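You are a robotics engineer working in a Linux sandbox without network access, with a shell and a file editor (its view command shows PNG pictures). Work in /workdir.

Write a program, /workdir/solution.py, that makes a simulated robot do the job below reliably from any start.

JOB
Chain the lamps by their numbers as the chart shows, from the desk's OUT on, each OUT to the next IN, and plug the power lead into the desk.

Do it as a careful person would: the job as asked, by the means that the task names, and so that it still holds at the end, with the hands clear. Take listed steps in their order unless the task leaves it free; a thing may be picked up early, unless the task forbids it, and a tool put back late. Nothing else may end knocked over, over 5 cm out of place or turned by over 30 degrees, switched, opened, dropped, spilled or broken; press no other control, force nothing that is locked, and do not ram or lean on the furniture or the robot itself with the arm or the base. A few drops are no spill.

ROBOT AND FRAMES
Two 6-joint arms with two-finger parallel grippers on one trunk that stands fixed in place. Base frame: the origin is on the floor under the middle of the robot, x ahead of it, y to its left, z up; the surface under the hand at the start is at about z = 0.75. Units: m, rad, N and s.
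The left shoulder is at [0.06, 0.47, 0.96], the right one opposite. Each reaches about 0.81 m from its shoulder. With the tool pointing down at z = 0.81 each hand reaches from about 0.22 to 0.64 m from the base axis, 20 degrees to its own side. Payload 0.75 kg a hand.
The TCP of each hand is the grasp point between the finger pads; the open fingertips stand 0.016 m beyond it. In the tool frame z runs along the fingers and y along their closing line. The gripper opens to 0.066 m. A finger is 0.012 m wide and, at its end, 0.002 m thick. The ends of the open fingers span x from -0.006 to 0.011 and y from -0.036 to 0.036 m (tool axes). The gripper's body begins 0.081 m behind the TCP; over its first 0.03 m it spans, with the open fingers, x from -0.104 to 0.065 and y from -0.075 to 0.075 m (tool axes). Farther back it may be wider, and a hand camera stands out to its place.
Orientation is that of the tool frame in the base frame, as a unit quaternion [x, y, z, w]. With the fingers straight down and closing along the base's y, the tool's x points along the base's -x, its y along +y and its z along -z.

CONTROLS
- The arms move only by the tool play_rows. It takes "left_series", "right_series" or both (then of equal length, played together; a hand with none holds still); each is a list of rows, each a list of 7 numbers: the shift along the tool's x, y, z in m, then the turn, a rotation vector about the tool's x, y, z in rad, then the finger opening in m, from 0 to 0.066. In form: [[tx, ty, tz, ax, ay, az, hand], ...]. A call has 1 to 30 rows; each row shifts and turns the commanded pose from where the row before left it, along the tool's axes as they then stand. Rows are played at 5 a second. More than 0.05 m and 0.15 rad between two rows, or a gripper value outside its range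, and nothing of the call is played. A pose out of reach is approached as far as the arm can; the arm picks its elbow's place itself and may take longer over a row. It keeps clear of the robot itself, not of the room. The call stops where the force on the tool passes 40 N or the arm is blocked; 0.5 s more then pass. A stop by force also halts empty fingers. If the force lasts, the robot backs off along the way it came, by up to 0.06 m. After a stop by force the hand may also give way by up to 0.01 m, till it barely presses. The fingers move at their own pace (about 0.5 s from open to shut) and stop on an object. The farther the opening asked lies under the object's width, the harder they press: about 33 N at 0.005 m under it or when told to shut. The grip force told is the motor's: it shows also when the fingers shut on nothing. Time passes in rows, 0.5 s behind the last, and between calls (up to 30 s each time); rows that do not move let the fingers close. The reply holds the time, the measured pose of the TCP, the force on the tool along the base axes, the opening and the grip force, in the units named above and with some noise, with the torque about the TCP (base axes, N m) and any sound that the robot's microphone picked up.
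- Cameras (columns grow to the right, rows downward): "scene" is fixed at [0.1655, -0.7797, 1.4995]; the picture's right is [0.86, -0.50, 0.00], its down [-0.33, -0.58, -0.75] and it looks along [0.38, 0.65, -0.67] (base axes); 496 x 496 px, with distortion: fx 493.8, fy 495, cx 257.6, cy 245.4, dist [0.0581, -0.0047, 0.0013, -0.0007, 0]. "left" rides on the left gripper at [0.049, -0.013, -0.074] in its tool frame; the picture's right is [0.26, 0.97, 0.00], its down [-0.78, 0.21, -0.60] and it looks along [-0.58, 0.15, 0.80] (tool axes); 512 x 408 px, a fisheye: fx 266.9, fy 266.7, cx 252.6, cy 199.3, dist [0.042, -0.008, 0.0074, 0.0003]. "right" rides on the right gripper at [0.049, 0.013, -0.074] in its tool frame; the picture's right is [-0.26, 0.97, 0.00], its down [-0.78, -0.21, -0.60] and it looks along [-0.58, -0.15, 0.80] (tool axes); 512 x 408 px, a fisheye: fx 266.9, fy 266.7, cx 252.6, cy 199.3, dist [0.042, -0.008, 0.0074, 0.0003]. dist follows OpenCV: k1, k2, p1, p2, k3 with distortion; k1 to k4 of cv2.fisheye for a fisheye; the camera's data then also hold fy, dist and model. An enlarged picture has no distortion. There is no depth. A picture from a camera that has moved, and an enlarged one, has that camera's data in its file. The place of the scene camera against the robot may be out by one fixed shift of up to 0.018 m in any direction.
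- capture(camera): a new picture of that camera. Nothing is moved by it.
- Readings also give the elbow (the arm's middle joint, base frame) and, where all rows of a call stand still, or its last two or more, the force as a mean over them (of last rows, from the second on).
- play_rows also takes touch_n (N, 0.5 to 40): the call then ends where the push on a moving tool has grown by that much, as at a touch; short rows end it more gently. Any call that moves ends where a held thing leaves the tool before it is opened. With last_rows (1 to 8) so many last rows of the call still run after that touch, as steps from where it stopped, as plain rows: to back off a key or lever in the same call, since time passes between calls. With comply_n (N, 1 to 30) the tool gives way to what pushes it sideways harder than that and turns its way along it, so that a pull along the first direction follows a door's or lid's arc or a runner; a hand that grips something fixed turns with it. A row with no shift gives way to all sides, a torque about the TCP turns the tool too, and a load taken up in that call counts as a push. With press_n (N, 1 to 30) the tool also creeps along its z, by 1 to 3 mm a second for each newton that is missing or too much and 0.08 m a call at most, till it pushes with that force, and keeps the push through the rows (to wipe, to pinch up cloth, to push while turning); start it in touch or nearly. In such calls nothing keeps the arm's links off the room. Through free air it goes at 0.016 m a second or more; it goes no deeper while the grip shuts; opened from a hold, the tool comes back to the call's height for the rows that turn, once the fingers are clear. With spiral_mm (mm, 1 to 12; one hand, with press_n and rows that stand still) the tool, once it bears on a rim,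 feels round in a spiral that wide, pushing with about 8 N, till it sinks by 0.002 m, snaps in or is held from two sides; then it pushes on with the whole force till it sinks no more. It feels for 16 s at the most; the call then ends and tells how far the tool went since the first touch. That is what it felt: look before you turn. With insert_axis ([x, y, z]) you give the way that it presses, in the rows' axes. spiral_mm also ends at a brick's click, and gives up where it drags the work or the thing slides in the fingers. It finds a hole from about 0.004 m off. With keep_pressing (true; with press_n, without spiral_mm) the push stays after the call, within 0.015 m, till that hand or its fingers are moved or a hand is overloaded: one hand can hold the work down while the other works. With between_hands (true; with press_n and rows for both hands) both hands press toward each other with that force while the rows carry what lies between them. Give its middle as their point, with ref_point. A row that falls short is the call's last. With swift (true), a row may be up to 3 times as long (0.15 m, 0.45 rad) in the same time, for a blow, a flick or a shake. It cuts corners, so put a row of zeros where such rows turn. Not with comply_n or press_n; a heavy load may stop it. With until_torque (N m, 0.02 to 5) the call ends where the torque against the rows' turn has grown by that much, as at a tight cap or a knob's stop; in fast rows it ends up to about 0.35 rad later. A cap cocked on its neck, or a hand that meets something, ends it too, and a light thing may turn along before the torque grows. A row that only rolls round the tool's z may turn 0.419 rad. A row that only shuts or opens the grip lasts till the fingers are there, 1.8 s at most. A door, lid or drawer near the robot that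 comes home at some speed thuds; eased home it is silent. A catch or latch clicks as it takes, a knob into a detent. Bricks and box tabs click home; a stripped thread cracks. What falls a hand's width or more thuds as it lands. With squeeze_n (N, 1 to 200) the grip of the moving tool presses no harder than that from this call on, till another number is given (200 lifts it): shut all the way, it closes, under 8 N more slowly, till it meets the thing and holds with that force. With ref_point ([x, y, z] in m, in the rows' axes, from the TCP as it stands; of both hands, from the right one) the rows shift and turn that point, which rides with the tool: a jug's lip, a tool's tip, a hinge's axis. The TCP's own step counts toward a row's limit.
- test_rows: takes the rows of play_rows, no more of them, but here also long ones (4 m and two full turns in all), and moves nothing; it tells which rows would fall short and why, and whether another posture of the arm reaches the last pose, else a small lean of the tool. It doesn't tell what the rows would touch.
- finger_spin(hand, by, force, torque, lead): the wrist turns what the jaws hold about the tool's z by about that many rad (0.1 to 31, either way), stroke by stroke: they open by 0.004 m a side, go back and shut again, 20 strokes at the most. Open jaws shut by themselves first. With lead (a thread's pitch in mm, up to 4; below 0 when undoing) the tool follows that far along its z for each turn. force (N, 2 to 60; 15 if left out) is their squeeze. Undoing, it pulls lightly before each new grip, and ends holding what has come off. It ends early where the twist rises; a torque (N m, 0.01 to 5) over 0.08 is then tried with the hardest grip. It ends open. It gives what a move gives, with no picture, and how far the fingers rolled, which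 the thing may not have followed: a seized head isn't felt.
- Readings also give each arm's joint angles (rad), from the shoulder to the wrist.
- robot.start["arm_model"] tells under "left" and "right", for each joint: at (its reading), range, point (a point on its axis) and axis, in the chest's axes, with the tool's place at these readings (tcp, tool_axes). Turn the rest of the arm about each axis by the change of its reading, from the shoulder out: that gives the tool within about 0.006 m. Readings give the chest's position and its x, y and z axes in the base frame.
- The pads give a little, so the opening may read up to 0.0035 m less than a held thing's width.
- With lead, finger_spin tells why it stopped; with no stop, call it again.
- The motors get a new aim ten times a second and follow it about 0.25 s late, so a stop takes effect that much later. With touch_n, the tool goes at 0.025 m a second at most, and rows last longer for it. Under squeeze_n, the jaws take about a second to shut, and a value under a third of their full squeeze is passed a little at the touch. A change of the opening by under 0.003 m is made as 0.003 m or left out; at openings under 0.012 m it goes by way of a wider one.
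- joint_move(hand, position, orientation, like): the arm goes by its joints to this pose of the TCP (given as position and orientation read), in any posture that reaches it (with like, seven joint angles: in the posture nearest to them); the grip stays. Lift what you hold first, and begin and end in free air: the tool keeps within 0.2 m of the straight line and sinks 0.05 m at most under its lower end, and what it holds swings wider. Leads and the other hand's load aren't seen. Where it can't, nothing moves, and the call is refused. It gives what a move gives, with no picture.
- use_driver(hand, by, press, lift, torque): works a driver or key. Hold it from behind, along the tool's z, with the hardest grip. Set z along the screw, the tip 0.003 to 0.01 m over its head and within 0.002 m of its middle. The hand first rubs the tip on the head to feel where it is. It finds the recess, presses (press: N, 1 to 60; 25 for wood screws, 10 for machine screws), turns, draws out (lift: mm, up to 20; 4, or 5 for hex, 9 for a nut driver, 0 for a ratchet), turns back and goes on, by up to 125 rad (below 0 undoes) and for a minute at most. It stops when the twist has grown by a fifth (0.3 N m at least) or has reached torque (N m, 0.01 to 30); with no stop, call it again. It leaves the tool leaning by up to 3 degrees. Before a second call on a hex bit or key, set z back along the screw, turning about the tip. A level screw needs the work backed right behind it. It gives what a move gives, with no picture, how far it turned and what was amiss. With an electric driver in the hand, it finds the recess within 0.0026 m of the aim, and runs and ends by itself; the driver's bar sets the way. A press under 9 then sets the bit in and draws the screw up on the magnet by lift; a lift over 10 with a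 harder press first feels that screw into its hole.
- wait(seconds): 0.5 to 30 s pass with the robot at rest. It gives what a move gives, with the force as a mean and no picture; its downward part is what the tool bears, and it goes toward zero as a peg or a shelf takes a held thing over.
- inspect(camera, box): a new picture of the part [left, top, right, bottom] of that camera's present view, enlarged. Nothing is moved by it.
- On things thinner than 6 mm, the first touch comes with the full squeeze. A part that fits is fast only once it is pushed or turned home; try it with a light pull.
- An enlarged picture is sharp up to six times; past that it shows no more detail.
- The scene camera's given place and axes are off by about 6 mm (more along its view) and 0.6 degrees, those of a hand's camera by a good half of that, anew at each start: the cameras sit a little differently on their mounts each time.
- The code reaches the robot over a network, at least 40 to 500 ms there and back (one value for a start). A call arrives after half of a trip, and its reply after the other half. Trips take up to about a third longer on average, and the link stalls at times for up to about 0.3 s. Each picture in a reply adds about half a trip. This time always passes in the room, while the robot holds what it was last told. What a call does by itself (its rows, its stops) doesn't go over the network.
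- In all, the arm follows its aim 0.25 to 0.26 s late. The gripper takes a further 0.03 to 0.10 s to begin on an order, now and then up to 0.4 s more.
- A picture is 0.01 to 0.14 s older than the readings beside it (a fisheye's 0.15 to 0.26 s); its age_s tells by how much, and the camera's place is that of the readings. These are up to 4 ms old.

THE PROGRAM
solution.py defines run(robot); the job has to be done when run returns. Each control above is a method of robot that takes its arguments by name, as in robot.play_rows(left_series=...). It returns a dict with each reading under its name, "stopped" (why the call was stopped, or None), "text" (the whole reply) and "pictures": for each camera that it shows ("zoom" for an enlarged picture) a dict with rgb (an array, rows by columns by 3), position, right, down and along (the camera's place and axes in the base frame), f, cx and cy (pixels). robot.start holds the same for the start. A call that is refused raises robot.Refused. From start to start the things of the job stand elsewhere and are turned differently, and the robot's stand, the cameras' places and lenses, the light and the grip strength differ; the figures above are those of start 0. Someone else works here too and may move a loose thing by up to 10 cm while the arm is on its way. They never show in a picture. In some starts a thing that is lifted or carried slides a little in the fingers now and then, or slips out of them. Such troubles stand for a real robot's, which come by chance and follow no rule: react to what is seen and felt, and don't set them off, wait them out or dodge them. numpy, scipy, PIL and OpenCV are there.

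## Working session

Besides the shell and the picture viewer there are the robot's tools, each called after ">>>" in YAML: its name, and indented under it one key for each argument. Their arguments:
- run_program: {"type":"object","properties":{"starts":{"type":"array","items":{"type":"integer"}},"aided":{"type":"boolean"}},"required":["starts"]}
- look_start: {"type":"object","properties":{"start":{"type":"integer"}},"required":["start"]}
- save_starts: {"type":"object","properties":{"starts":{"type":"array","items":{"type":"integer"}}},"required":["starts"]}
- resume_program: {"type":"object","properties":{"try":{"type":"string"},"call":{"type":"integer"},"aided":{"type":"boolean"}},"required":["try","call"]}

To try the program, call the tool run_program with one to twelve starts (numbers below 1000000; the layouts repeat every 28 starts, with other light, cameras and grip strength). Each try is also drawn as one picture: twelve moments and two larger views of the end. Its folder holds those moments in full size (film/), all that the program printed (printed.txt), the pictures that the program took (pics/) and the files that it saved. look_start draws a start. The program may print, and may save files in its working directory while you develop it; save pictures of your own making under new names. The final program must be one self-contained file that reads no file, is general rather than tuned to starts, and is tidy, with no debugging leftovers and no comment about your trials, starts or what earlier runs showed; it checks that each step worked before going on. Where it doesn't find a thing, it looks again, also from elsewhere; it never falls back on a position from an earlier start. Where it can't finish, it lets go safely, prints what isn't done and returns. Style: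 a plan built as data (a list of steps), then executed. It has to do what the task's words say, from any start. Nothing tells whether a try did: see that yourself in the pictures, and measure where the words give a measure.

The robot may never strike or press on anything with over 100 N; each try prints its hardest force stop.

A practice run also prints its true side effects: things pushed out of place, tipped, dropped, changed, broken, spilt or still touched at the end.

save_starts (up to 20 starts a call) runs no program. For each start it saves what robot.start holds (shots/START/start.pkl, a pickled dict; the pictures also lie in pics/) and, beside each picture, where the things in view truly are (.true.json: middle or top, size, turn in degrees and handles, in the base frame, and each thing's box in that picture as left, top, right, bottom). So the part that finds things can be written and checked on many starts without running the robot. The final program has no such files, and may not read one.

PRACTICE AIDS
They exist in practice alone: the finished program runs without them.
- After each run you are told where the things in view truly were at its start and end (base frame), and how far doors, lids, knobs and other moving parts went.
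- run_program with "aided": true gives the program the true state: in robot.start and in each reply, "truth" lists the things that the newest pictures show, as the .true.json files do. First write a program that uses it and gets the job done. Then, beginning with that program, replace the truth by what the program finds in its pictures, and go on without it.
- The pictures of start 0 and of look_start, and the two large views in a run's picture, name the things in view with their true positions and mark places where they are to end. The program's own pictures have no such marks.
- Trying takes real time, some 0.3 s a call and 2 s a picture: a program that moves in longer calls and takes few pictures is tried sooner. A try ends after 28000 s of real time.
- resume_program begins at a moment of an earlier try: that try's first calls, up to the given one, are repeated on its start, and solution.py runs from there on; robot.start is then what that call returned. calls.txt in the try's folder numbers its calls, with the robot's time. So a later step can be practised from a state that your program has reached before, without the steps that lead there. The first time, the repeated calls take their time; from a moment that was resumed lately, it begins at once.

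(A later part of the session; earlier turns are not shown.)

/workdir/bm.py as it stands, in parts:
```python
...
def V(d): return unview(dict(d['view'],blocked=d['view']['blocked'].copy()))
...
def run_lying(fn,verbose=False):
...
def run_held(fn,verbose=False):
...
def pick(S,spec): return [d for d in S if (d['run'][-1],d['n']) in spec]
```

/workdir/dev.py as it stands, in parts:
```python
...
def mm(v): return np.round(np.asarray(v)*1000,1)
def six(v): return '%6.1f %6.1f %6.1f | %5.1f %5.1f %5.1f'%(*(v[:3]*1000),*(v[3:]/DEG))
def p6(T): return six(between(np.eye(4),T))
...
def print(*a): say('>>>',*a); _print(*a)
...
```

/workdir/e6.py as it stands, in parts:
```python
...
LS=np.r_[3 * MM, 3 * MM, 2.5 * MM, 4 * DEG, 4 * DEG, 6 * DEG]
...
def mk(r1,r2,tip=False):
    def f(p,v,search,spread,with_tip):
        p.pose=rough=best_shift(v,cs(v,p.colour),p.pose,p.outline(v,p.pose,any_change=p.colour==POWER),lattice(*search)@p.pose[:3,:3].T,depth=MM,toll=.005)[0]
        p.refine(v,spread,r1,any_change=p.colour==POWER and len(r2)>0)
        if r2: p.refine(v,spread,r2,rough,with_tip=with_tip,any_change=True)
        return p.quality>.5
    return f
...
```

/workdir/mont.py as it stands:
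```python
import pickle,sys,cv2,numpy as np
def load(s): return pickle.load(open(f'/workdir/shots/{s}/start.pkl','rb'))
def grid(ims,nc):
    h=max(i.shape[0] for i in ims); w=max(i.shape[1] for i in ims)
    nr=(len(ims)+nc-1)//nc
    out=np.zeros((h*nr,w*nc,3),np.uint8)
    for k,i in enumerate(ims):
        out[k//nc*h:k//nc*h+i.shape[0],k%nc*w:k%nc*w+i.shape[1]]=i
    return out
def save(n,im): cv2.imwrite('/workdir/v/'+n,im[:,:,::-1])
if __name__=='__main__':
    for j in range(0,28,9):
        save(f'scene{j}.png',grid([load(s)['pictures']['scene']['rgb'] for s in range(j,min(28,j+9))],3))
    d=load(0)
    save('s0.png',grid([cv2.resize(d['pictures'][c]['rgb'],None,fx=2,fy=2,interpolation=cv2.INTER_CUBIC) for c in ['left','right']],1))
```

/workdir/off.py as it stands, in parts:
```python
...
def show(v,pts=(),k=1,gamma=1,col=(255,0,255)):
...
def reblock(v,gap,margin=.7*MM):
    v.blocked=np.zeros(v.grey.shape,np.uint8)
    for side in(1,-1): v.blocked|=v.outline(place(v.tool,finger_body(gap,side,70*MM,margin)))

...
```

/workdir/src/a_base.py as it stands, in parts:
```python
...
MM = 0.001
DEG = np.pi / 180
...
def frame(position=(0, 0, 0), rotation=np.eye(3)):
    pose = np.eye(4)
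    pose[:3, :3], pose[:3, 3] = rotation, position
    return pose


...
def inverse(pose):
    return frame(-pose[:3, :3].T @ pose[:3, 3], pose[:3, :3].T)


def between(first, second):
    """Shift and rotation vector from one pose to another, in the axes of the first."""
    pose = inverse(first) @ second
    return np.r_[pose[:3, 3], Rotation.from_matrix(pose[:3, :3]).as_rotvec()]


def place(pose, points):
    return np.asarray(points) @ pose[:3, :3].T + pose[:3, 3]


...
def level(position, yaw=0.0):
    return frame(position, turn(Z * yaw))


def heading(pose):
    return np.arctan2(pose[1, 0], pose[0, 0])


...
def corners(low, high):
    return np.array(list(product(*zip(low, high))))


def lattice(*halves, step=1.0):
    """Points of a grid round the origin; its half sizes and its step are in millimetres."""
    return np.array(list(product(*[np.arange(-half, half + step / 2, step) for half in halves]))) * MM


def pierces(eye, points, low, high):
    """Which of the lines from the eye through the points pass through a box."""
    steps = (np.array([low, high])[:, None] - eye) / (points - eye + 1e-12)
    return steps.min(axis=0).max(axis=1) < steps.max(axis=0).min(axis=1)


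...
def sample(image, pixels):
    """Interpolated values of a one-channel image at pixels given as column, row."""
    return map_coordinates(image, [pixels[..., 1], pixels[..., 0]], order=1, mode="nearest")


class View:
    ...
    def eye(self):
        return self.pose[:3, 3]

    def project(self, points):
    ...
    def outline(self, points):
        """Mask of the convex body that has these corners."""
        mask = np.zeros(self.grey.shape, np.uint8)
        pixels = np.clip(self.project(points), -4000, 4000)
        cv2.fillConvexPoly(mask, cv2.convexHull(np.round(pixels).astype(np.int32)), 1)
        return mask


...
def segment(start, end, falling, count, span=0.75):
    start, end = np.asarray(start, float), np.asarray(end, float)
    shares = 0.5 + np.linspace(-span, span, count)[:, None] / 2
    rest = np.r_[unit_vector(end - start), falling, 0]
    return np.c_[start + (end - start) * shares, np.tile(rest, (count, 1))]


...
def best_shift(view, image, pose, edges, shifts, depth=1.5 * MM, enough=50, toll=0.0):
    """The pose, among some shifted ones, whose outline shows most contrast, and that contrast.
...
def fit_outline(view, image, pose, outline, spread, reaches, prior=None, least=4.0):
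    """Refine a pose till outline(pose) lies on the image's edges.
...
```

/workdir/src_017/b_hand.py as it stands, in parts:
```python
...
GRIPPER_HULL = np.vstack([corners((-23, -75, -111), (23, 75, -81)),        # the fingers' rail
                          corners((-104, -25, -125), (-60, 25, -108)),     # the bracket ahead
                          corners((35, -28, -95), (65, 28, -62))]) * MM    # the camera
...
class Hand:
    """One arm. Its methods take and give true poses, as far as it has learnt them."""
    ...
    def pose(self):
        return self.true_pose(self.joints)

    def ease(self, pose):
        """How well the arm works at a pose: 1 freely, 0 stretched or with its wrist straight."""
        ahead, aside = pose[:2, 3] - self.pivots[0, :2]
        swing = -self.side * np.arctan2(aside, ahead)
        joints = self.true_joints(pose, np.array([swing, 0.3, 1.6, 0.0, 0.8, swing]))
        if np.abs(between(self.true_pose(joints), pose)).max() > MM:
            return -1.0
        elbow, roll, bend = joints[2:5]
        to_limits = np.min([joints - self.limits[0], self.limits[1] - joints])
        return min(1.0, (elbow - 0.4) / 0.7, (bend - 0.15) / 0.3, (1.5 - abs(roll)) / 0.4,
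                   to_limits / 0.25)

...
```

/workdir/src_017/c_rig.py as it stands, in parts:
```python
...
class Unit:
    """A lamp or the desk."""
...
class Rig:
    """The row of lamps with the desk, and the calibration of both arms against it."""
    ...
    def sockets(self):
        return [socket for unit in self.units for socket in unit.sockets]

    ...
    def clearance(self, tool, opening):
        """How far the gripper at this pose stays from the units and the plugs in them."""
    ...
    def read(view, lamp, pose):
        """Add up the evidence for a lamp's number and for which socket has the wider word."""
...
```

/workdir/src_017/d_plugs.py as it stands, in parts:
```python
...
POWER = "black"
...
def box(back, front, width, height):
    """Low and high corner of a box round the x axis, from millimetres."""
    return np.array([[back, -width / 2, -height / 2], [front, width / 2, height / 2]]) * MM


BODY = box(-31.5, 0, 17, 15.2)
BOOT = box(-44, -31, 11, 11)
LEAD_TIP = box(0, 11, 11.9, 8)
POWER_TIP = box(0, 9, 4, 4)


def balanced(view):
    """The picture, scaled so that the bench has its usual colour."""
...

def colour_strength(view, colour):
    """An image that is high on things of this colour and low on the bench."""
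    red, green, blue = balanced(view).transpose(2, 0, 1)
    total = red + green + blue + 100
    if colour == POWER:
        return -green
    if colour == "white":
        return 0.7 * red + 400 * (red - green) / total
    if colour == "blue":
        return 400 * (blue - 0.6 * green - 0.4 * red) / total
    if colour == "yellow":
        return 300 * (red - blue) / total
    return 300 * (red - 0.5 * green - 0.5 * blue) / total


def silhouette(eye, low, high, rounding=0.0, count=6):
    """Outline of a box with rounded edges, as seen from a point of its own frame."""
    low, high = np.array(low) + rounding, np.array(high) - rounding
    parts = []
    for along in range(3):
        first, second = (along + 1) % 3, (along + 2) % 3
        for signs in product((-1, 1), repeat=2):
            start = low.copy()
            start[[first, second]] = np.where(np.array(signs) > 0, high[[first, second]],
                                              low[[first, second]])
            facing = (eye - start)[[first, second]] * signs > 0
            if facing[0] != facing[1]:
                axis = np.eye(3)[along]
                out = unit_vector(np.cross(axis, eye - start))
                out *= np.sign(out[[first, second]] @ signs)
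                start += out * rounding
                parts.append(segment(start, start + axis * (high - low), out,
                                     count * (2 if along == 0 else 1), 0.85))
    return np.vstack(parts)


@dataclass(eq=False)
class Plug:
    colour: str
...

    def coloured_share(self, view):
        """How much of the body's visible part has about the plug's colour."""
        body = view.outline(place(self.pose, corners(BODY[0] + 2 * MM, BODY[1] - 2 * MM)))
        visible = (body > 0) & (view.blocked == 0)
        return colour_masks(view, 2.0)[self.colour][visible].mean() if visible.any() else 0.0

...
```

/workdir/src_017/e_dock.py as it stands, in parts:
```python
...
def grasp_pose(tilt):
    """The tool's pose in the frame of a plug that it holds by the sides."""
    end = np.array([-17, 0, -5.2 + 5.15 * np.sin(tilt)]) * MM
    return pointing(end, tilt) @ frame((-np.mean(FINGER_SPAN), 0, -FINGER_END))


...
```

```bash
cd /workdir && python3 - <<'E'
from bm import *
ims=[]
for d in pick(lying,{('0',1411),('0',1415)})+pick(held,{('0',1418),('0',1483),('0',1487),('0',1489)}):
    v=V(d); v.blocked=None; im=show(v,[],gamma=.55,k=1); print(im.shape); ims.append(im)
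save('a.png',grid(ims,3))
E
```

```text
(512, 512, 3)
(512, 512, 3)
(512, 512, 3)
(512, 512, 3)
(512, 512, 3)
(512, 512, 3)
```

View /workdir/v/a.png

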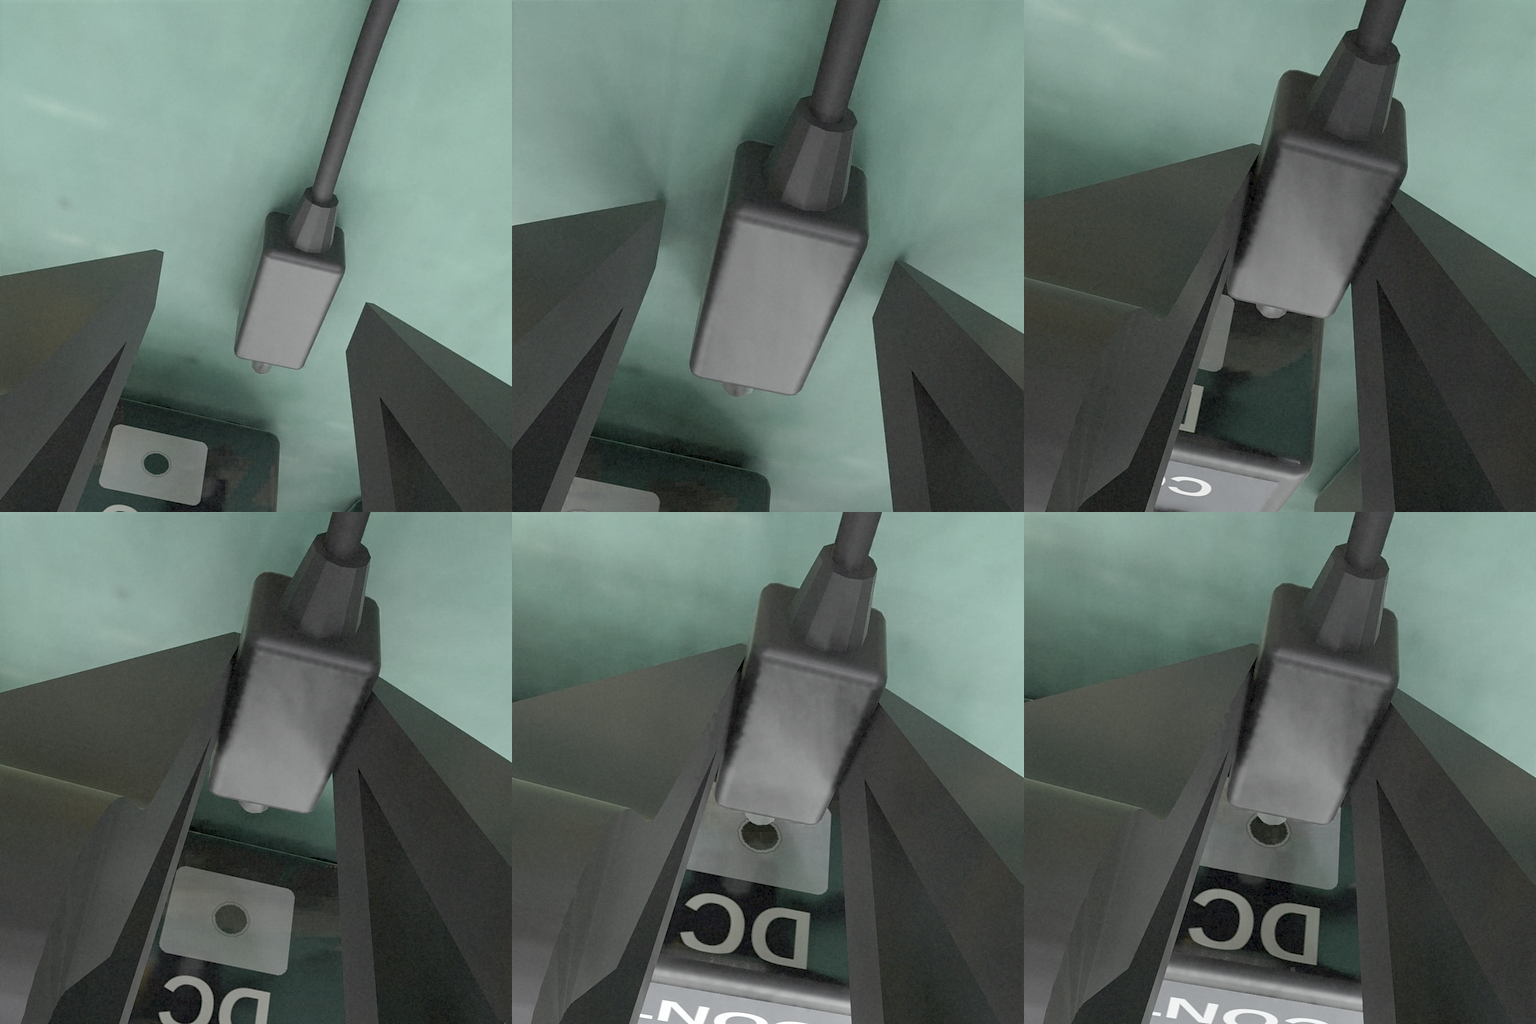

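```bash
cd /workdir && cat > e8.py <<'E'
exec(open('e6.py').read().split('for K in')[0])
K=60
run_lying(lambda p,v:mk((2.5,1.5,1,.6),())(p,v,(4,4,0),LS,False))
def arc(eye,L,r,n=9,span=.9):
    a=np.arctan2(eye[1],eye[2])+np.linspace(-span,span,n)[:,None]
    out=Y*np.sin(a)+Z*np.cos(a)
    return np.c_[X*L+out*r,np.cross(X,out),out,np.ones((n,1))]
def cone(eye,x0,r0,x1,r1,n=6):
    parts=[]
    base=np.arctan2(eye[1],eye[2])
    apex=X*(x0+(x1-x0)*r0/(r0-r1)); e=eye-apex; k=(r0-r1)/(x0-x1)
    h=np.arccos(np.clip(k*e[0]/np.hypot(e[1],e[2]),-1,1))
    for s in(1,-1):
        a=base+s*h; out=Y*np.sin(a)+Z*np.cos(a)
        parts.append(segment(X*x0+out*r0,X*x1+out*r1,out,n,.8))
    return np.vstack(parts)
def contrast(v,pose,E,d=.35*MM):
    P=place(pose,E[:,:3]); A=E[:,6:9]@pose[:3,:3].T*d
    hi,lo=v.project(P-A),v.project(P+A)
    return np.linalg.norm([sample(l,hi)-sample(l,lo) for l in v.rgb.transpose(2,0,1)],axis=0)
ds=[d for d in lying if d['colour']=='black']
Ls=np.arange(6,12,.25); rs=np.arange(2,3.3,.15)
tot=np.zeros((len(Ls),len(rs)))
for d in ds:
    v=V(d); p=d['new']; eye=place(inverse(p.pose),v.eye)
    S=np.array([[ (contrast(v,p.pose,E)*~pierces(eye,E[:,:3],*BODY)).mean() for r in rs for E in [arc(eye,L*MM,r*MM,15,1.2)]] for L in Ls]); tot+=S/S.max()
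    i,j=np.unravel_index(S.argmax(),S.shape); print(d['n'],mm(eye),Ls[i],rs[j].round(2),p6(p.pose),round(p.quality,2))
i,j=np.unravel_index(tot.argmax(),tot.shape); print(Ls[i],rs[j])
# boot
r0s=np.arange(4.5,6.6,.2); r1s=np.arange(3,4.6,.1)
for c in ('black','red','blue','yellow'):
  tot=np.zeros((len(r0s),len(r1s)))
  for d in [d for d in lying if d['colour']==c][:10]:
    if 'new' not in d: continue
    v=V(d); p=d['new']; eye=place(inverse(p.pose),v.eye)
    S=np.array([[contrast(v,p.pose,cone(eye,-31.5*MM,a*MM,-43*MM,b*MM,12)[[*range(6,12),*range(18,24)]]).mean() for b in r1s] for a in r0s]); tot+=S/S.max()
  i,j=np.unravel_index(tot.argmax(),tot.shape); print(c,r0s[i],r1s[j])
ims=[]
for d in ds[:4]:
    v=V(d); p=d['new']; eye=place(inverse(p.pose),v.eye)
    ims.append(show(v,[place(p.pose,np.vstack([p.outline(v,p.pose),arc(eye,9*MM,2.7*MM),cone(eye,-31.5*MM,5.5*MM,-43*MM,3.9*MM)])[:,:3])],gamma=.55,k=2)[150:850,350:800])
save('a.png',grid(ims,4))
E
python3 e8.py
```

```text
 yellow n 12 ok 1.00 q 1.00 min 1.00 | z 1.3+-0.7 roll -0.3+-0.3 pitch 0.2+-0.6
 orange n  5 ok 1.00 q 0.99 min 0.99 | z 0.9+-0.3 roll 0.3+-0.2 pitch 0.7+-0.5
    red n 12 ok 1.00 q 0.98 min 0.90 | z 0.3+-0.3 roll 0.4+-1.1 pitch 0.1+-0.4
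   blue n 16 ok 1.00 q 0.98 min 0.82 | z -0.3+-0.5 roll -0.0+-0.7 pitch -0.3+-0.6
  white n  8 ok 1.00 q 0.86 min 0.75 | z 0.2+-0.4 roll -0.0+-0.6 pitch -0.8+-0.8
  black n 12 ok 1.00 q 0.92 min 0.82 | z -1.2+-1.4 roll 3.0+-2.1 pitch -2.5+-1.0
1411 [-98.3  -9.1 108.9] 7.75 3.2  466.5  246.2  755.9 |   6.1  -2.7   3.2 0.85
1415 [-76.3 -10.   72. ] 8.0 2.0  464.8  245.9  758.7 |   0.9  -2.8   3.0 0.96
1435 [-100.7  -20.   104.1] 8.0 2.6  461.8  236.0  758.6 |  -1.0  -1.3   3.0 0.93
1439 [-76.7  -9.8  72.8] 8.5 2.0  462.7  237.4  758.3 |   2.8  -2.8   2.5 0.96
1459 [-100.3   -6.5  104.7] 8.75 2.0  460.1  226.8  756.6 |   5.5  -0.1   2.2 0.94
1463 [-78.5 -10.5  73.8] 8.25 2.0  460.6  227.2  758.3 |   1.5  -3.3   1.1 0.96
1473 [-100.5  -10.9  110.4] 8.5 2.0  463.5  223.7  755.0 |   4.7  -1.8   1.7 0.87
1477 [-78.4 -11.3  74.6] 7.5 2.6  461.9  223.7  757.8 |   2.3  -3.5   1.1 0.96
1503 [-96.8 -11.4 110.9] 7.25 2.15  457.5  215.5  755.3 |   5.0  -3.1   1.5 0.89
1507 [-75.3 -10.9  73.8] 8.25 2.15  455.3  215.5  758.2 |   2.1  -3.5   1.1 0.97
1527 [-100.3  -10.9  109.3] 8.25 3.05  455.0  207.3  754.7 |   4.9  -1.7  -0.4 0.82
1531 [-76.3 -10.7  74.5] 8.25 2.15  452.6  207.1  758.1 |   1.8  -3.5  -0.9 0.96
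8.5 2.0
black 4.5 3.0
red 4.9 3.0
blue 5.1000000000000005 3.0
yellow 4.7 3.0
```

View /workdir/v/a.png

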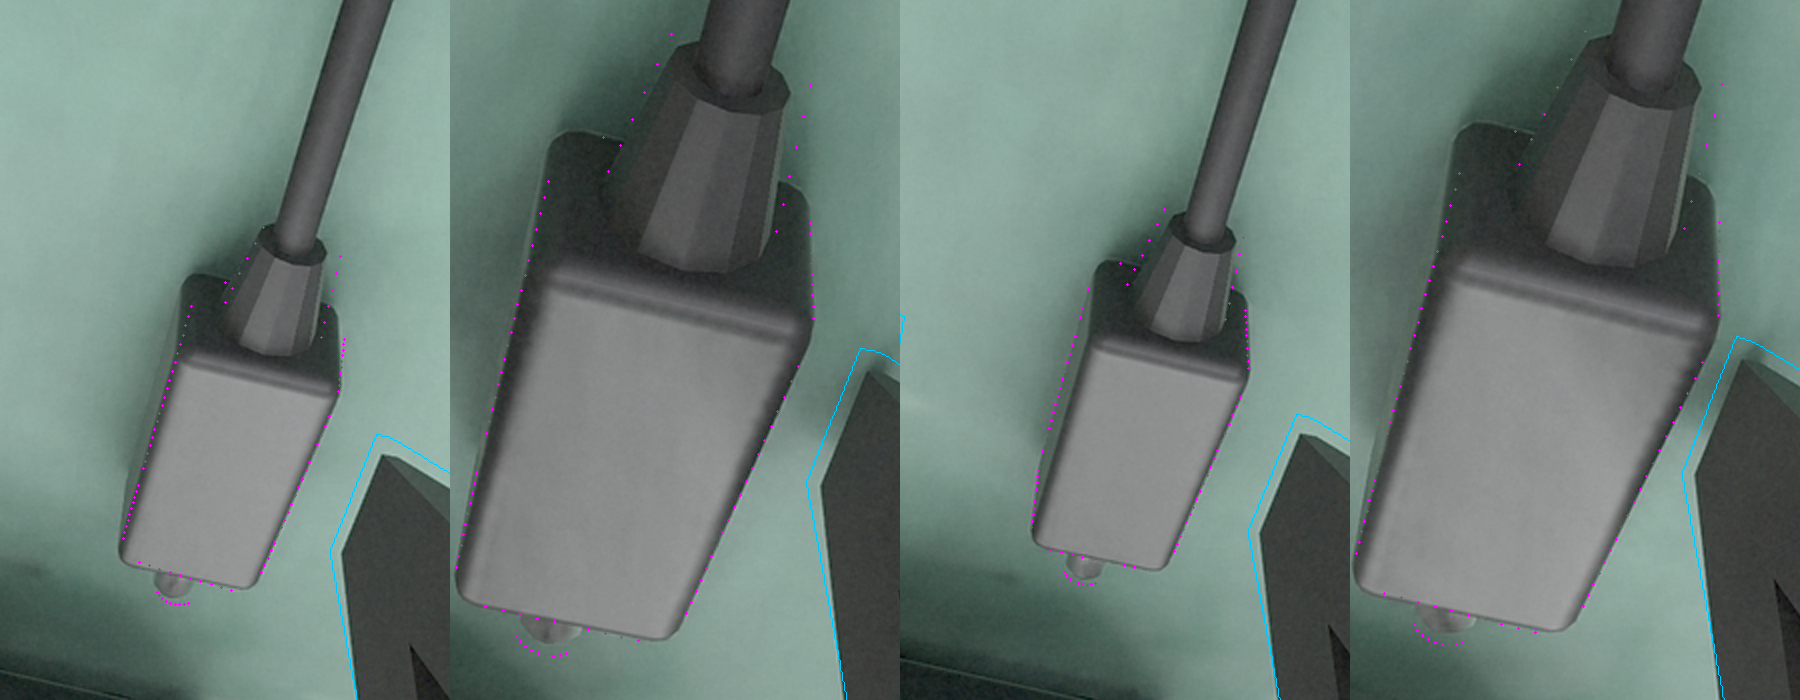

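```bash
cd /workdir && cat > e9.py <<'E'
exec(open('e8.py').read().split("ds=[d for d")[0])
r0s=np.arange(4.0,6.1,.2); r1s=np.arange(2.4,4.1,.1)
for c in ('black','red','blue','yellow','orange'):
  tot=np.zeros((len(r0s),len(r1s)))
  for d in [d for d in lying if d['colour']==c][:10]:
    if 'new' not in d: continue
    v=V(d); p=d['new']; eye=place(inverse(p.pose),v.eye)
    S=np.array([[contrast(v,p.pose,cone(eye,-31.5*MM,a*MM,-40*MM,b*MM,12),.25*MM).mean() for b in r1s] for a in r0s]); tot+=S/S.max()
  i,j=np.unravel_index(tot.argmax(),tot.shape); print(c,r0s[i],r1s[j])
ims=[]
for d in [d for d in lying if d['colour'] in('red','blue') and 'new' in d][1::4][:4]:
    v=V(d); p=d['new']; eye=place(inverse(p.pose),v.eye)
    a=np.linspace(0,6.28,24)[:,None]
    ims.append(show(v,[place(p.pose,np.vstack([p.outline(v,p.pose),cone(eye,-31.5*MM,5*MM,-40*MM,3.3*MM)])[:,:3]),place(p.pose,-X*40*MM+3.3*MM*(Y*np.sin(a)+Z*np.cos(a)))],gamma=.75,k=2)[100:850,350:800])
save('a.png',grid(ims,4))
E
python3 e9.py
```

```text
 yellow n 12 ok 1.00 q 1.00 min 1.00 | z 1.3+-0.7 roll -0.3+-0.3 pitch 0.2+-0.6
 orange n  5 ok 1.00 q 0.99 min 0.99 | z 0.9+-0.3 roll 0.3+-0.2 pitch 0.7+-0.5
    red n 12 ok 1.00 q 0.98 min 0.90 | z 0.3+-0.3 roll 0.4+-1.1 pitch 0.1+-0.4
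   blue n 16 ok 1.00 q 0.98 min 0.82 | z -0.3+-0.5 roll -0.0+-0.7 pitch -0.3+-0.6
  white n  8 ok 1.00 q 0.86 min 0.75 | z 0.2+-0.4 roll -0.0+-0.6 pitch -0.8+-0.8
  black n 12 ok 1.00 q 0.92 min 0.82 | z -1.2+-1.4 roll 3.0+-2.1 pitch -2.5+-1.0
black 5.000000000000001 3.500000000000001
red 5.400000000000001 3.500000000000001
blue 5.200000000000001 3.500000000000001
yellow 5.000000000000001 3.500000000000001
orange 5.000000000000001 3.500000000000001
```

View /workdir/v/a.png

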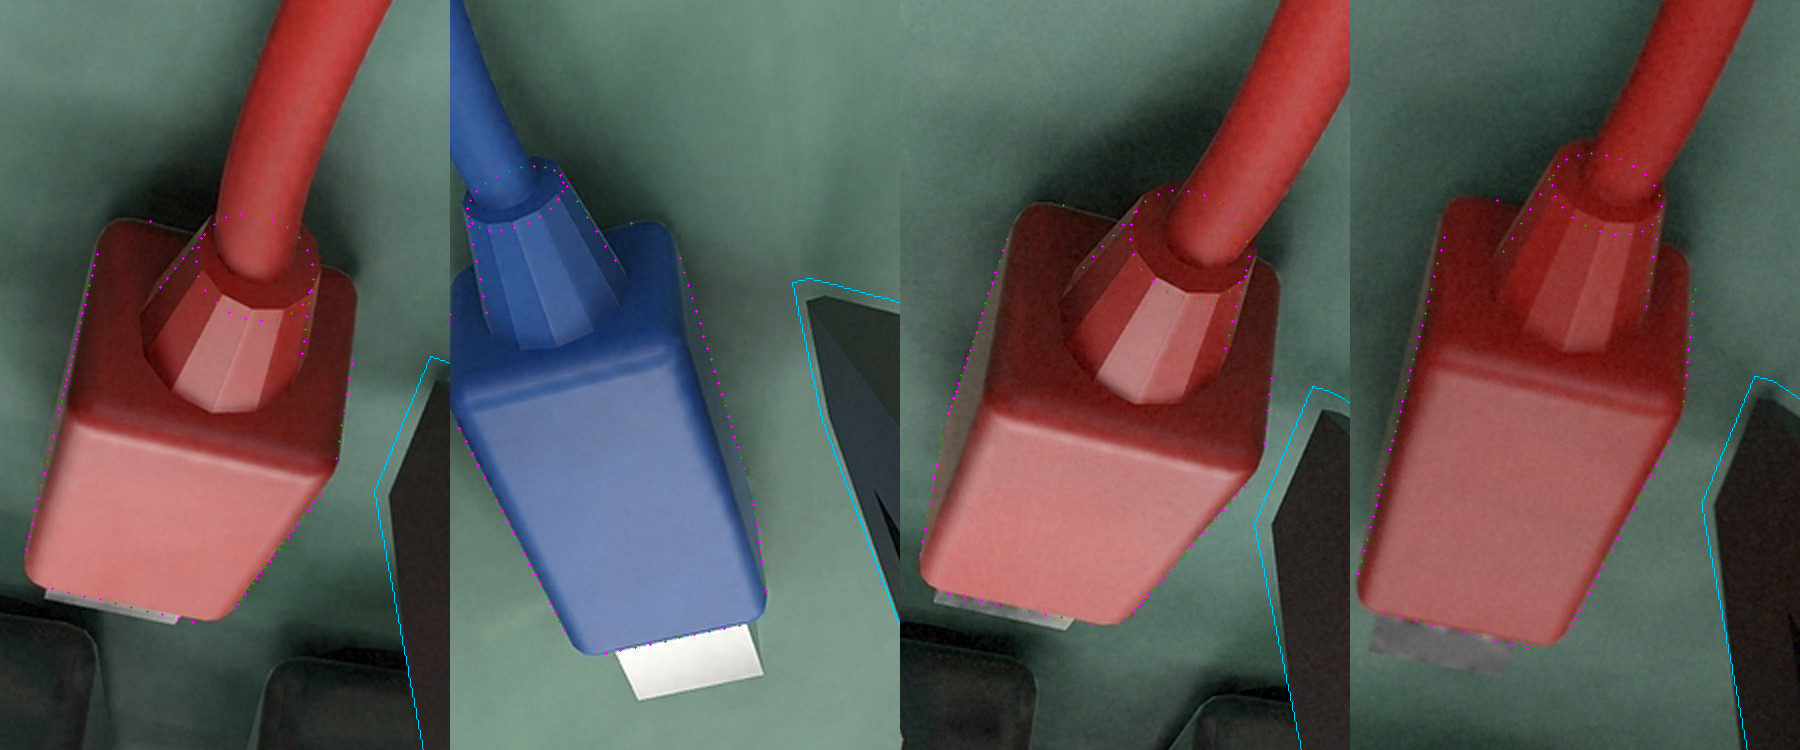

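```bash
cd /workdir && python3 - <<'E'
import re
s=open('src/d_plugs.py').read()
s=s.replace('''BOOT = box(-44, -31, 11, 11)
LEAD_TIP = box(0, 11, 11.9, 8)
POWER_TIP = box(0, 9, 4, 4)
''','''BOOT = box(-38, -31, 8.5, 8.5)
CORD_END = box(-60, -38, 6.5, 6.5)
LEAD_TIP = box(0, 11, 11.9, 8)
POWER_TIP = box(0, 8.5, 4.4, 4.4)
''')
a=s.index('def colour_strength'); b=s.index('def silhouette')
s=s[:a]+'''def colour_strength(view, colour):
    """An image that is high on things of this colour and low on the bench."""
    red, green, blue = balanced(view).transpose(2, 0, 1)
    total = red + green + blue + 100
    if colour == POWER:
        return np.minimum(400 * (red - green) / total, 0) - 0.3 * np.maximum(green, 50)
    if colour == "white":
        return np.minimum(600 * (red - green) / total, 0) + 0.5 * np.minimum(red, 140)
    if colour == "blue":
        excess = 400 * (blue - 0.6 * green - 0.4 * red) / total
    elif colour == "yellow":
        excess = 300 * (red - blue) / total + 14
    else:
        excess = 300 * (red - 0.5 * green - 0.5 * blue) / total + 18
    return 80 * np.tanh(excess / 60)


'''+s[b:]
a=s.index('@dataclass(eq=False)\nclass Plug'); b=s.index('    def coloured_share')
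s=s[:a]+'''def barrel_rim(eye, length, radius):
    """Outline of the end of a round tip, as seen from a point of its own frame."""
    angles = np.arctan2(eye[1], eye[2]) + np.linspace(-1, 1, 12)[:, None]
    out = Y * np.sin(angles) + Z * np.cos(angles)
    return np.c_[X * length + out * radius, np.cross(X, out), out, 0 * angles]


@dataclass(eq=False)
class Plug:
    colour: str
    pose: np.ndarray
    quality: float = 0.0

    @property
    def tip(self):
        return POWER_TIP if self.colour == POWER else LEAD_TIP

    @property
    def middle(self):
        return place(self.pose, BODY.mean(axis=0))

    @property
    def lying(self):
        """The pose that the plug has if it lies flat where it was seen."""
        return level(self.pose[:3, 3], heading(self.pose))

    def outline(self, view, pose, with_tip=False, any_change=False):
        """The plug's outline; the black one's front end shows against dark things by its gloss."""
        eye = place(inverse(pose), view.eye)
        body = silhouette(eye, *BODY, 1.7 * MM, 10)
        body = body[~pierces(eye, body[:, :3], *BOOT) & ~pierces(eye, body[:, :3], *CORD_END)]
        body[:, 9] = any_change or (self.colour == POWER) & (body[:, 0] > -8 * MM)
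        if not with_tip:
            return body
        tip = (barrel_rim(eye, *self.tip[1, :2]) if self.colour == POWER
               else silhouette(eye, *self.tip, count=10))
        tip[:, 9] = 1
        return np.vstack([body, tip[~pierces(eye, tip[:, :3], *BODY)]])

    def shift(self, view, search, with_tip=False):
        """Put the plug where its outline shows best, within some millimetres along its axes."""
        self.pose = best_shift(view, colour_strength(view, self.colour), self.pose,
                               self.outline(view, self.pose, with_tip),
                               lattice(*search) @ self.pose[:3, :3].T, depth=MM, toll=0.005)[0]

    def refine(self, view, spread, reaches, prior=None, **outline):
        """Fit the plug's outline to a picture; tells whether the plug is there."""
        fit = fit_outline(view, colour_strength(view, self.colour), self.pose,
                          lambda pose: self.outline(view, pose, **outline), spread, reaches,
                          prior, least=2.5)
        self.pose, self.quality = fit.pose, fit.share
        return self.quality > 0.5 and self.coloured_share(view) > 0.5

'''+s[b:]
open('src/d_plugs.py','w').write(s)
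E
cat > e10.py <<'E'
from bm import *
import bm
LS=np.r_[3 * MM, 3 * MM, 2.5 * MM, 4 * DEG, 4 * DEG, 6 * DEG]
HS=np.r_[2.5 * MM, MM, 2.5 * MM, 1.5 * DEG, 4 * DEG, 1.5 * DEG]
BS=np.r_[2.5 * MM, .7*MM, 1.5 * MM, 1 * DEG, 1.5 * DEG, 1 * DEG]
def fl(p,v):
    p.shift(v,(4,4,0)); return p.refine(v,LS,(2.5,1.5,1,.6))
def fh(p,v,t):
    if p.colour==POWER:
        reblock(v,v.gap); t=t and v.who.endswith(('connect','run'))
        p.shift(v,(6,1,1),t); r=p.pose
        return p.refine(v,BS,(1.5,1,.6,.5),with_tip=t)
    p.shift(v,(6,1,1)); r=p.pose
    p.refine(v,HS,(1.5,1))
    return p.refine(v,HS,(.8,.5,.4),r,with_tip=t,any_change=True)
if __name__=='__main__':
  run_lying(fl); run_held(fh)
  B=[d for d in held if d['colour']=='black']
  for d in B: print(d['n'],d['who'],six(between(inverse(grasp_pose(15*DEG)),inverse(d['view']['tool'])@d['new'].pose)),round(d['new'].quality,2))
  ims=[]
  for d in B[:2]+B[4:12]:
    v=V(d); p=d['new']; reblock(v,v.gap); ims.append(show(v,[place(p.pose,p.outline(v,p.pose,with_tip=True)[:,:3])],gamma=.55,k=1.5)[0:600,220:620])
  save('a.png',grid(ims,5))
E
python3 e10.py
```

```text
 yellow n 12 ok 1.00 q 1.00 min 1.00 | z 1.3+-0.7 roll -0.3+-0.4 pitch 0.2+-0.6
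 orange n  5 ok 1.00 q 0.99 min 0.99 | z 0.9+-0.3 roll 0.4+-0.2 pitch 0.8+-0.5
    red n 12 ok 1.00 q 0.98 min 0.92 | z 0.2+-0.4 roll 0.2+-1.0 pitch 0.1+-0.4
   blue n 16 ok 1.00 q 0.98 min 0.78 | z -0.2+-0.5 roll 0.0+-0.5 pitch -0.3+-0.6
  white n  8 ok 1.00 q 0.85 min 0.74 | z 0.2+-0.3 roll 0.0+-0.8 pitch -0.7+-0.7
  black n 12 ok 1.00 q 0.93 min 0.85 | z -0.8+-1.2 roll 1.3+-1.8 pitch -2.3+-1.0
 yellow n  41 ok 1.00 q 0.97 min 0.91 | tip dev rms [0.36 0.09 0.42] max [0.92 0.17 1.25]  y 0.24+-0.18
 orange n  60 ok 1.00 q 0.96 min 0.89 | tip dev rms [0.11 0.05 0.1 ] max [0.23 0.11 0.18]  y 0.24+-0.13
    red n  56 ok 1.00 q 0.95 min 0.82 | tip dev rms [0.5  0.19 0.69] max [1.04 0.53 1.5 ]  y 0.35+-0.21
   blue n  23 ok 1.00 q 0.95 min 0.85 | tip dev rms [0.28 0.2  0.52] max [0.56 0.52 1.21]  y 0.37+-0.32
  white n  20 ok 1.00 q 0.96 min 0.86 | tip dev rms [0.45 0.5  0.85] max [0.99 1.14 1.9 ]  y 0.32+-0.47
  black n  14 ok 1.00 q 0.97 min 0.93 | tip dev rms [0.27 0.1  0.45] max [0.52 0.18 0.86]  y 0.18+-0.18
1418 pick_up<connect   -3.6   -0.0    2.6 |  -0.1  -1.3  -1.3 1.0
1421 observe<run   -3.5   -0.0    2.4 |  -0.3  -2.1  -1.4 0.95
1442 pick_up<connect   -3.7    0.2    2.2 |  -0.2  -1.0  -0.1 0.98
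1445 observe<run   -3.4    0.3    1.8 |  -0.4  -1.8  -0.1 0.96
1466 pick_up<connect   -1.4    0.2    2.1 |  -0.2  -1.3  -0.2 0.98
1480 pick_up<connect   -1.7    0.2    2.4 |  -0.1  -0.5  -0.1 0.98
1483 observe<run   -1.3    0.4    2.0 |  -0.2  -1.7  -0.1 0.96
1487 observe<line_up   -1.3    0.3    1.9 |  -0.1  -1.2  -0.2 0.97
1489 observe<line_up   -1.3    0.4    1.8 |  -0.1  -1.0  -0.2 0.97
1510 pick_up<connect   -4.5    0.2    2.4 |   0.1  -2.0   0.0 0.96
1513 observe<run   -4.2    0.3    2.1 |  -0.2  -2.7  -0.1 0.98
1534 pick_up<connect   -3.5    0.2    1.6 |  -0.1  -0.7  -0.1 0.93
1537 observe<run   -3.1    0.3    1.1 |  -0.4  -1.7  -0.4 0.98
1541 observe<line_up   -2.8    0.3    0.8 |  -0.1  -1.6  -0.5 0.94
```

View /workdir/v/a.png

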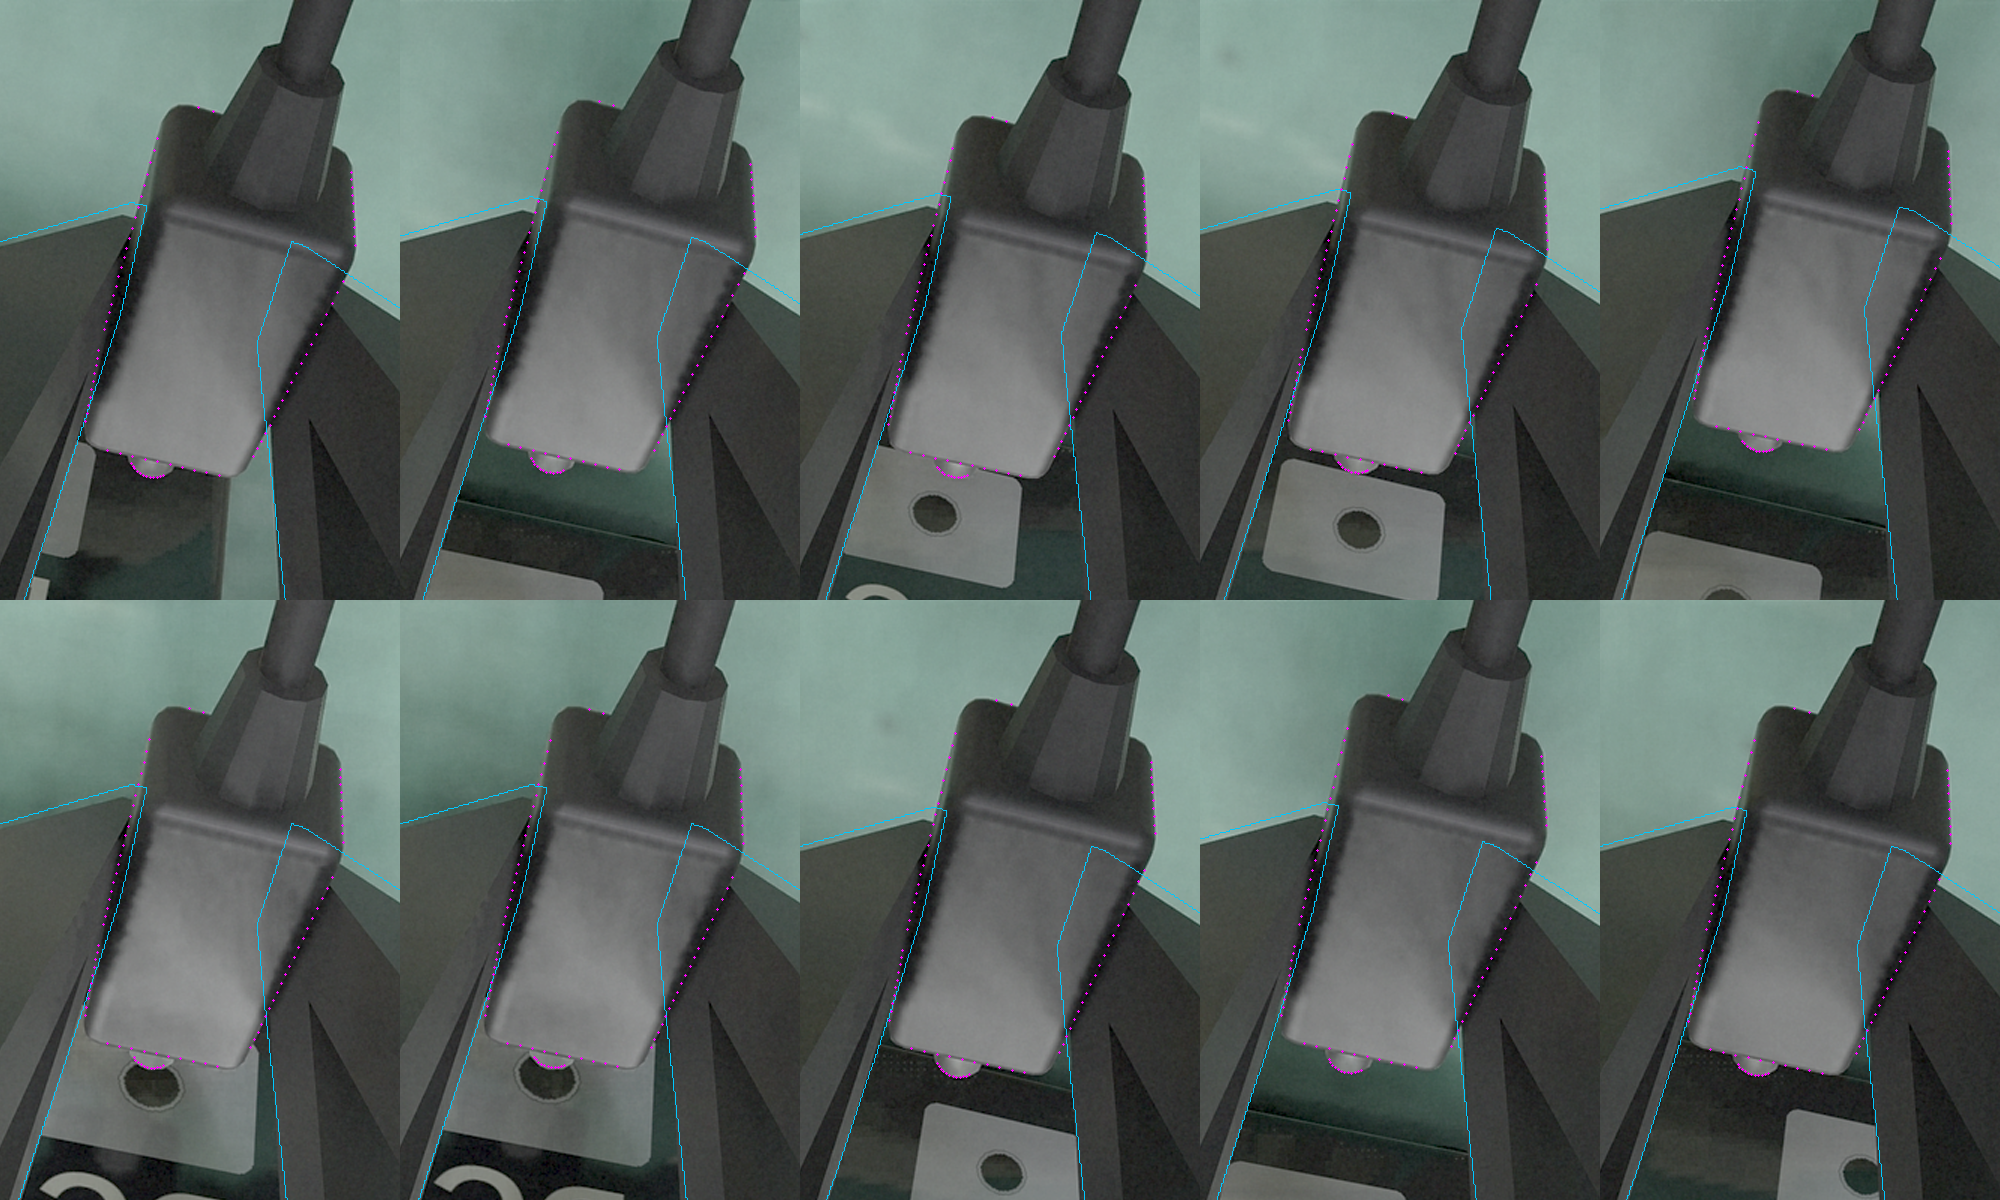

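```bash
cd /workdir && python3 - <<'E'
s=open('src/b_hand.py').read()
s=s.replace("corners((-104, -25, -125), (-60, 25, -108)),     # the bracket ahead","corners((-104, -25, -125), (-60, 25, -81)),      # the bracket ahead")
s=s.replace("(bend - 0.15) / 0.3","(bend - 0.1) / 0.2")
open('src/b_hand.py','w').write(s)
E
cat e1.py; cat > e11.py <<'E'
from off import *
import time
class R: pass
r=R(); r.start=pickle.load(open('shots/0/start.pkl','rb'))
H=[Hand(r,'left'),Hand(r,'right')]
print(H[0].limits)
ys=np.arange(.35,-.57,-.05)
print(' '*22,' '.join('%5.2f'%y for y in ys))
for x in(.485,.5,.555):
  for h in H:
    row=[]
    for y in ys:
        e=[min(h.ease(level((x-b,y,.7736))@grasp_pose(t*DEG)) for b in(0,.04)) for t in(18,20,25,30,35)]
        row.append('%2d:%2d'%((18,20,25,30,35)[int(np.argmax(e))],max(e)*10) if max(e)>0 else '  .  ')
    print('dock %.3f %-5s      '%(x,h.name),' '.join(row))
h=H[1]; ys=np.arange(.25,-.57,-.05)
print(' '*22,' '.join('%5.2f'%y for y in ys))
t0=time.time();n=0
for x in(.3,.4,.5):
  for yaw in(-120,-90,-60,-30,0,30,60,90,120):
    print('grasp x %.2f yaw %4d  '%(x,yaw),' '.join('%5.1f'%e if e>0 else '  .  ' for e in [h.ease(level((x,y,.7576),yaw*DEG)@grasp_pose(18*DEG)) for y in ys])); n+=len(ys)
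print((time.time()-t0)/n)
u=Unit(level((.5,0,.75))); g=Rig(H); g.units=[u]
for t in(5,10,15,18,20,25,30): print(t,mm(g.clearance(u.sockets[0].pose@grasp_pose(t*DEG),.017)),mm(g.clearance(level((.47,.028,.7576))@grasp_pose(t*DEG),.034)),mm(g.clearance(level((.45,.028,.7576),1.2)@grasp_pose(t*DEG),.034)))
E
python3 e11.py
```

```text
from off import *
class R: pass
r=R(); r.start=pickle.load(open('shots/0/start.pkl','rb'))
H=Hand(r,'right')
def q(h,pose):
    ahead, aside = pose[:2, 3] - h.pivots[0, :2]
    swing = -h.side * np.arctan2(aside, ahead)
    return h.true_joints(pose, np.array([swing, 0.3, 1.6, 0.0, 0.8, swing]))
print(H.limits)
for face in(.50,.56):
  for y in(.08,.04,0,-.05,-.1,-.2,-.3,-.36,-.42,-.48,-.54):
    s=''
    for t in(10,15,20,25,30,35):
        P=level((face,y,.7736))@grasp_pose(t*DEG); j=q(H,P); P2=shifted(P,-X*.04); j2=q(H,P2)
        s+='  %4.2f/%5.2f/%5.2f'%(j[2],j2[4],min(H.ease(P),H.ease(P2)))
    print(face,'%5.2f'%y,s)
[[-3.05 -1.82  0.03 -3.05 -1.83 -3.05]
 [ 3.05  1.22  3.11  3.05  2.2   3.05]]
                        0.35  0.30  0.25  0.20  0.15  0.10  0.05  0.00 -0.05 -0.10 -0.15 -0.20 -0.25 -0.30 -0.35 -0.40 -0.45 -0.50 -0.55
dock 0.485 left        18:10 18:10 18:10 18:10 18:10 18:10 18:10 35: 9 35: 0   .     .     .     .     .     .     .     .     .     .  
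dock 0.485 right         .     .     .     .     .     .   35: 0 35: 9 18:10 18:10 18:10 18:10 18:10 18:10 18:10 18: 9 18: 7 18: 7 18: 9
dock 0.500 left        18:10 18:10 18:10 18:10 18:10 18:10 25:10 35: 8   .     .     .     .     .     .     .     .     .     .     .  
dock 0.500 right         .     .     .     .     .     .     .   35: 8 25:10 18:10 18:10 18:10 18:10 18:10 18:10 18:10 18: 9 18: 9 18:10
dock 0.555 left        18:10 18:10 18:10 18:10 18:10 25:10 35: 9 35: 2   .     .     .     .     .     .     .     .     .     .     .  
dock 0.555 right         .     .     .     .     .     .     .   35: 2 35: 9 25:10 18:10 18:10 18:10 18:10 18:10 18:10 18:10 18:10 18:10
                        0.25  0.20  0.15  0.10  0.05  0.00 -0.05 -0.10 -0.15 -0.20 -0.25 -0.30 -0.35 -0.40 -0.45 -0.50 -0.55
grasp x 0.30 yaw -120     .     .     .     .     .     .     .     .     .     0.2   0.4   0.7   0.9   1.0   1.0   1.0   1.0
grasp x 0.30 yaw  -90     .     .     .     .     .     .     0.9   1.0   1.0   1.0   1.0   1.0   1.0   1.0   1.0   1.0   1.0
grasp x 0.30 yaw  -60     .     .     .     .     .     0.6   1.0   1.0   1.0   1.0   1.0   1.0   1.0   1.0   1.0   1.0   1.0
grasp x 0.30 yaw  -30     .     .     .     .     0.4   1.0   1.0   1.0   1.0   1.0   1.0   1.0   1.0   1.0   0.5   .     .  
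grasp x 0.30 yaw    0     .     .     .     0.2   1.0   1.0   1.0   1.0   1.0   1.0   1.0   0.9   0.5   .     .     .     .  
grasp x 0.30 yaw   30     .     .     .     0.9   1.0   1.0   1.0   1.0   1.0   0.6   0.2   .     .     .     .     0.6   1.0
grasp x 0.30 yaw   60     .     .     0.4   1.0   1.0   1.0   1.0   1.0   0.7   0.4   0.3   0.5   0.7   1.0   1.0   1.0   1.0
grasp x 0.30 yaw   90     .     .     0.3   1.0   1.0   1.0   1.0   1.0   1.0   1.0   1.0   1.0   1.0   1.0   1.0   1.0   1.0
grasp x 0.30 yaw  120     .     .     .     0.6   1.0   1.0   1.0   1.0   1.0   1.0   1.0   1.0   1.0   1.0   1.0   1.0   1.0
grasp x 0.40 yaw -120     .     .     .     .     .     .     .     0.4   0.6   0.8   1.0   1.0   1.0   1.0   1.0   1.0   1.0
grasp x 0.40 yaw  -90     .     .     .     .     .     .     .     0.8   1.0   1.0   1.0   1.0   1.0   1.0   1.0   1.0   1.0
grasp x 0.40 yaw  -60     .     .     .     .     .     .     0.6   1.0   1.0   1.0   1.0   1.0   1.0   1.0   1.0   1.0   1.0
grasp x 0.40 yaw  -30     .     .     .     .     .     0.6   1.0   1.0   1.0   1.0   1.0   1.0   1.0   1.0   1.0   0.7   0.5
grasp x 0.40 yaw    0     .     .     .     .     0.5   1.0   1.0   1.0   1.0   1.0   1.0   1.0   0.6   0.3   0.1   0.1   0.4
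grasp x 0.40 yaw   30     .     .     .     0.1   0.9   1.0   1.0   1.0   1.0   1.0   0.7   0.5   0.4   0.5   0.8   1.0   1.0
grasp x 0.40 yaw   60     .     .     .     0.5   1.0   1.0   1.0   1.0   1.0   1.0   1.0   1.0   1.0   1.0   1.0   1.0   1.0
grasp x 0.40 yaw   90     .     .     .     0.1   0.9   1.0   1.0   1.0   1.0   1.0   1.0   1.0   1.0   1.0   1.0   1.0   1.0
grasp x 0.40 yaw  120     .     .     .     .     0.3   0.9   1.0   1.0   1.0   1.0   1.0   1.0   1.0   1.0   1.0   1.0   1.0
grasp x 0.50 yaw -120     .     .     .     .     .     .     .     .     .     0.4   0.8   1.0   1.0   1.0   1.0   1.0   1.0
grasp x 0.50 yaw  -90     .     .     .     .     .     .     .     .     0.2   0.8   1.0   1.0   1.0   1.0   1.0   1.0   1.0
grasp x 0.50 yaw  -60     .     .     .     .     .     .     .     0.2   0.8   1.0   1.0   1.0   1.0   1.0   1.0   1.0   1.0
grasp x 0.50 yaw  -30     .     .     .     .     .     .     0.3   0.9   1.0   1.0   1.0   1.0   1.0   1.0   1.0   1.0   1.0
grasp x 0.50 yaw    0     .     .     .     .     .     0.2   0.9   1.0   1.0   1.0   1.0   1.0   1.0   1.0   1.0   1.0   1.0
grasp x 0.50 yaw   30     .     .     .     .     .     0.7   1.0   1.0   1.0   1.0   1.0   1.0   1.0   1.0   1.0   1.0   1.0
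grasp x 0.50 yaw   60     .     .     .     .     .     0.7   1.0   1.0   1.0   1.0   1.0   1.0   1.0   1.0   1.0   1.0   1.0
grasp x 0.50 yaw   90     .     .     .     .     .     0.3   0.9   1.0   1.0   1.0   1.0   1.0   1.0   1.0   1.0   1.0   1.0
grasp x 0.50 yaw  120     .     .     .     .     .     .     0.2   0.7   1.0   1.0   1.0   1.0   1.0   1.0   1.0   1.0   1.0
0.0038785622789968854
5 -10.1 -19.2 12.6
10 -1.4 -9.6 15.7
15 6.4 0.7 18.9
18 10.6 7.2 20.8
20 12.2 11.6 22.1
25 12.3 23.1 25.2
30 12.5 34.9 27.5
```

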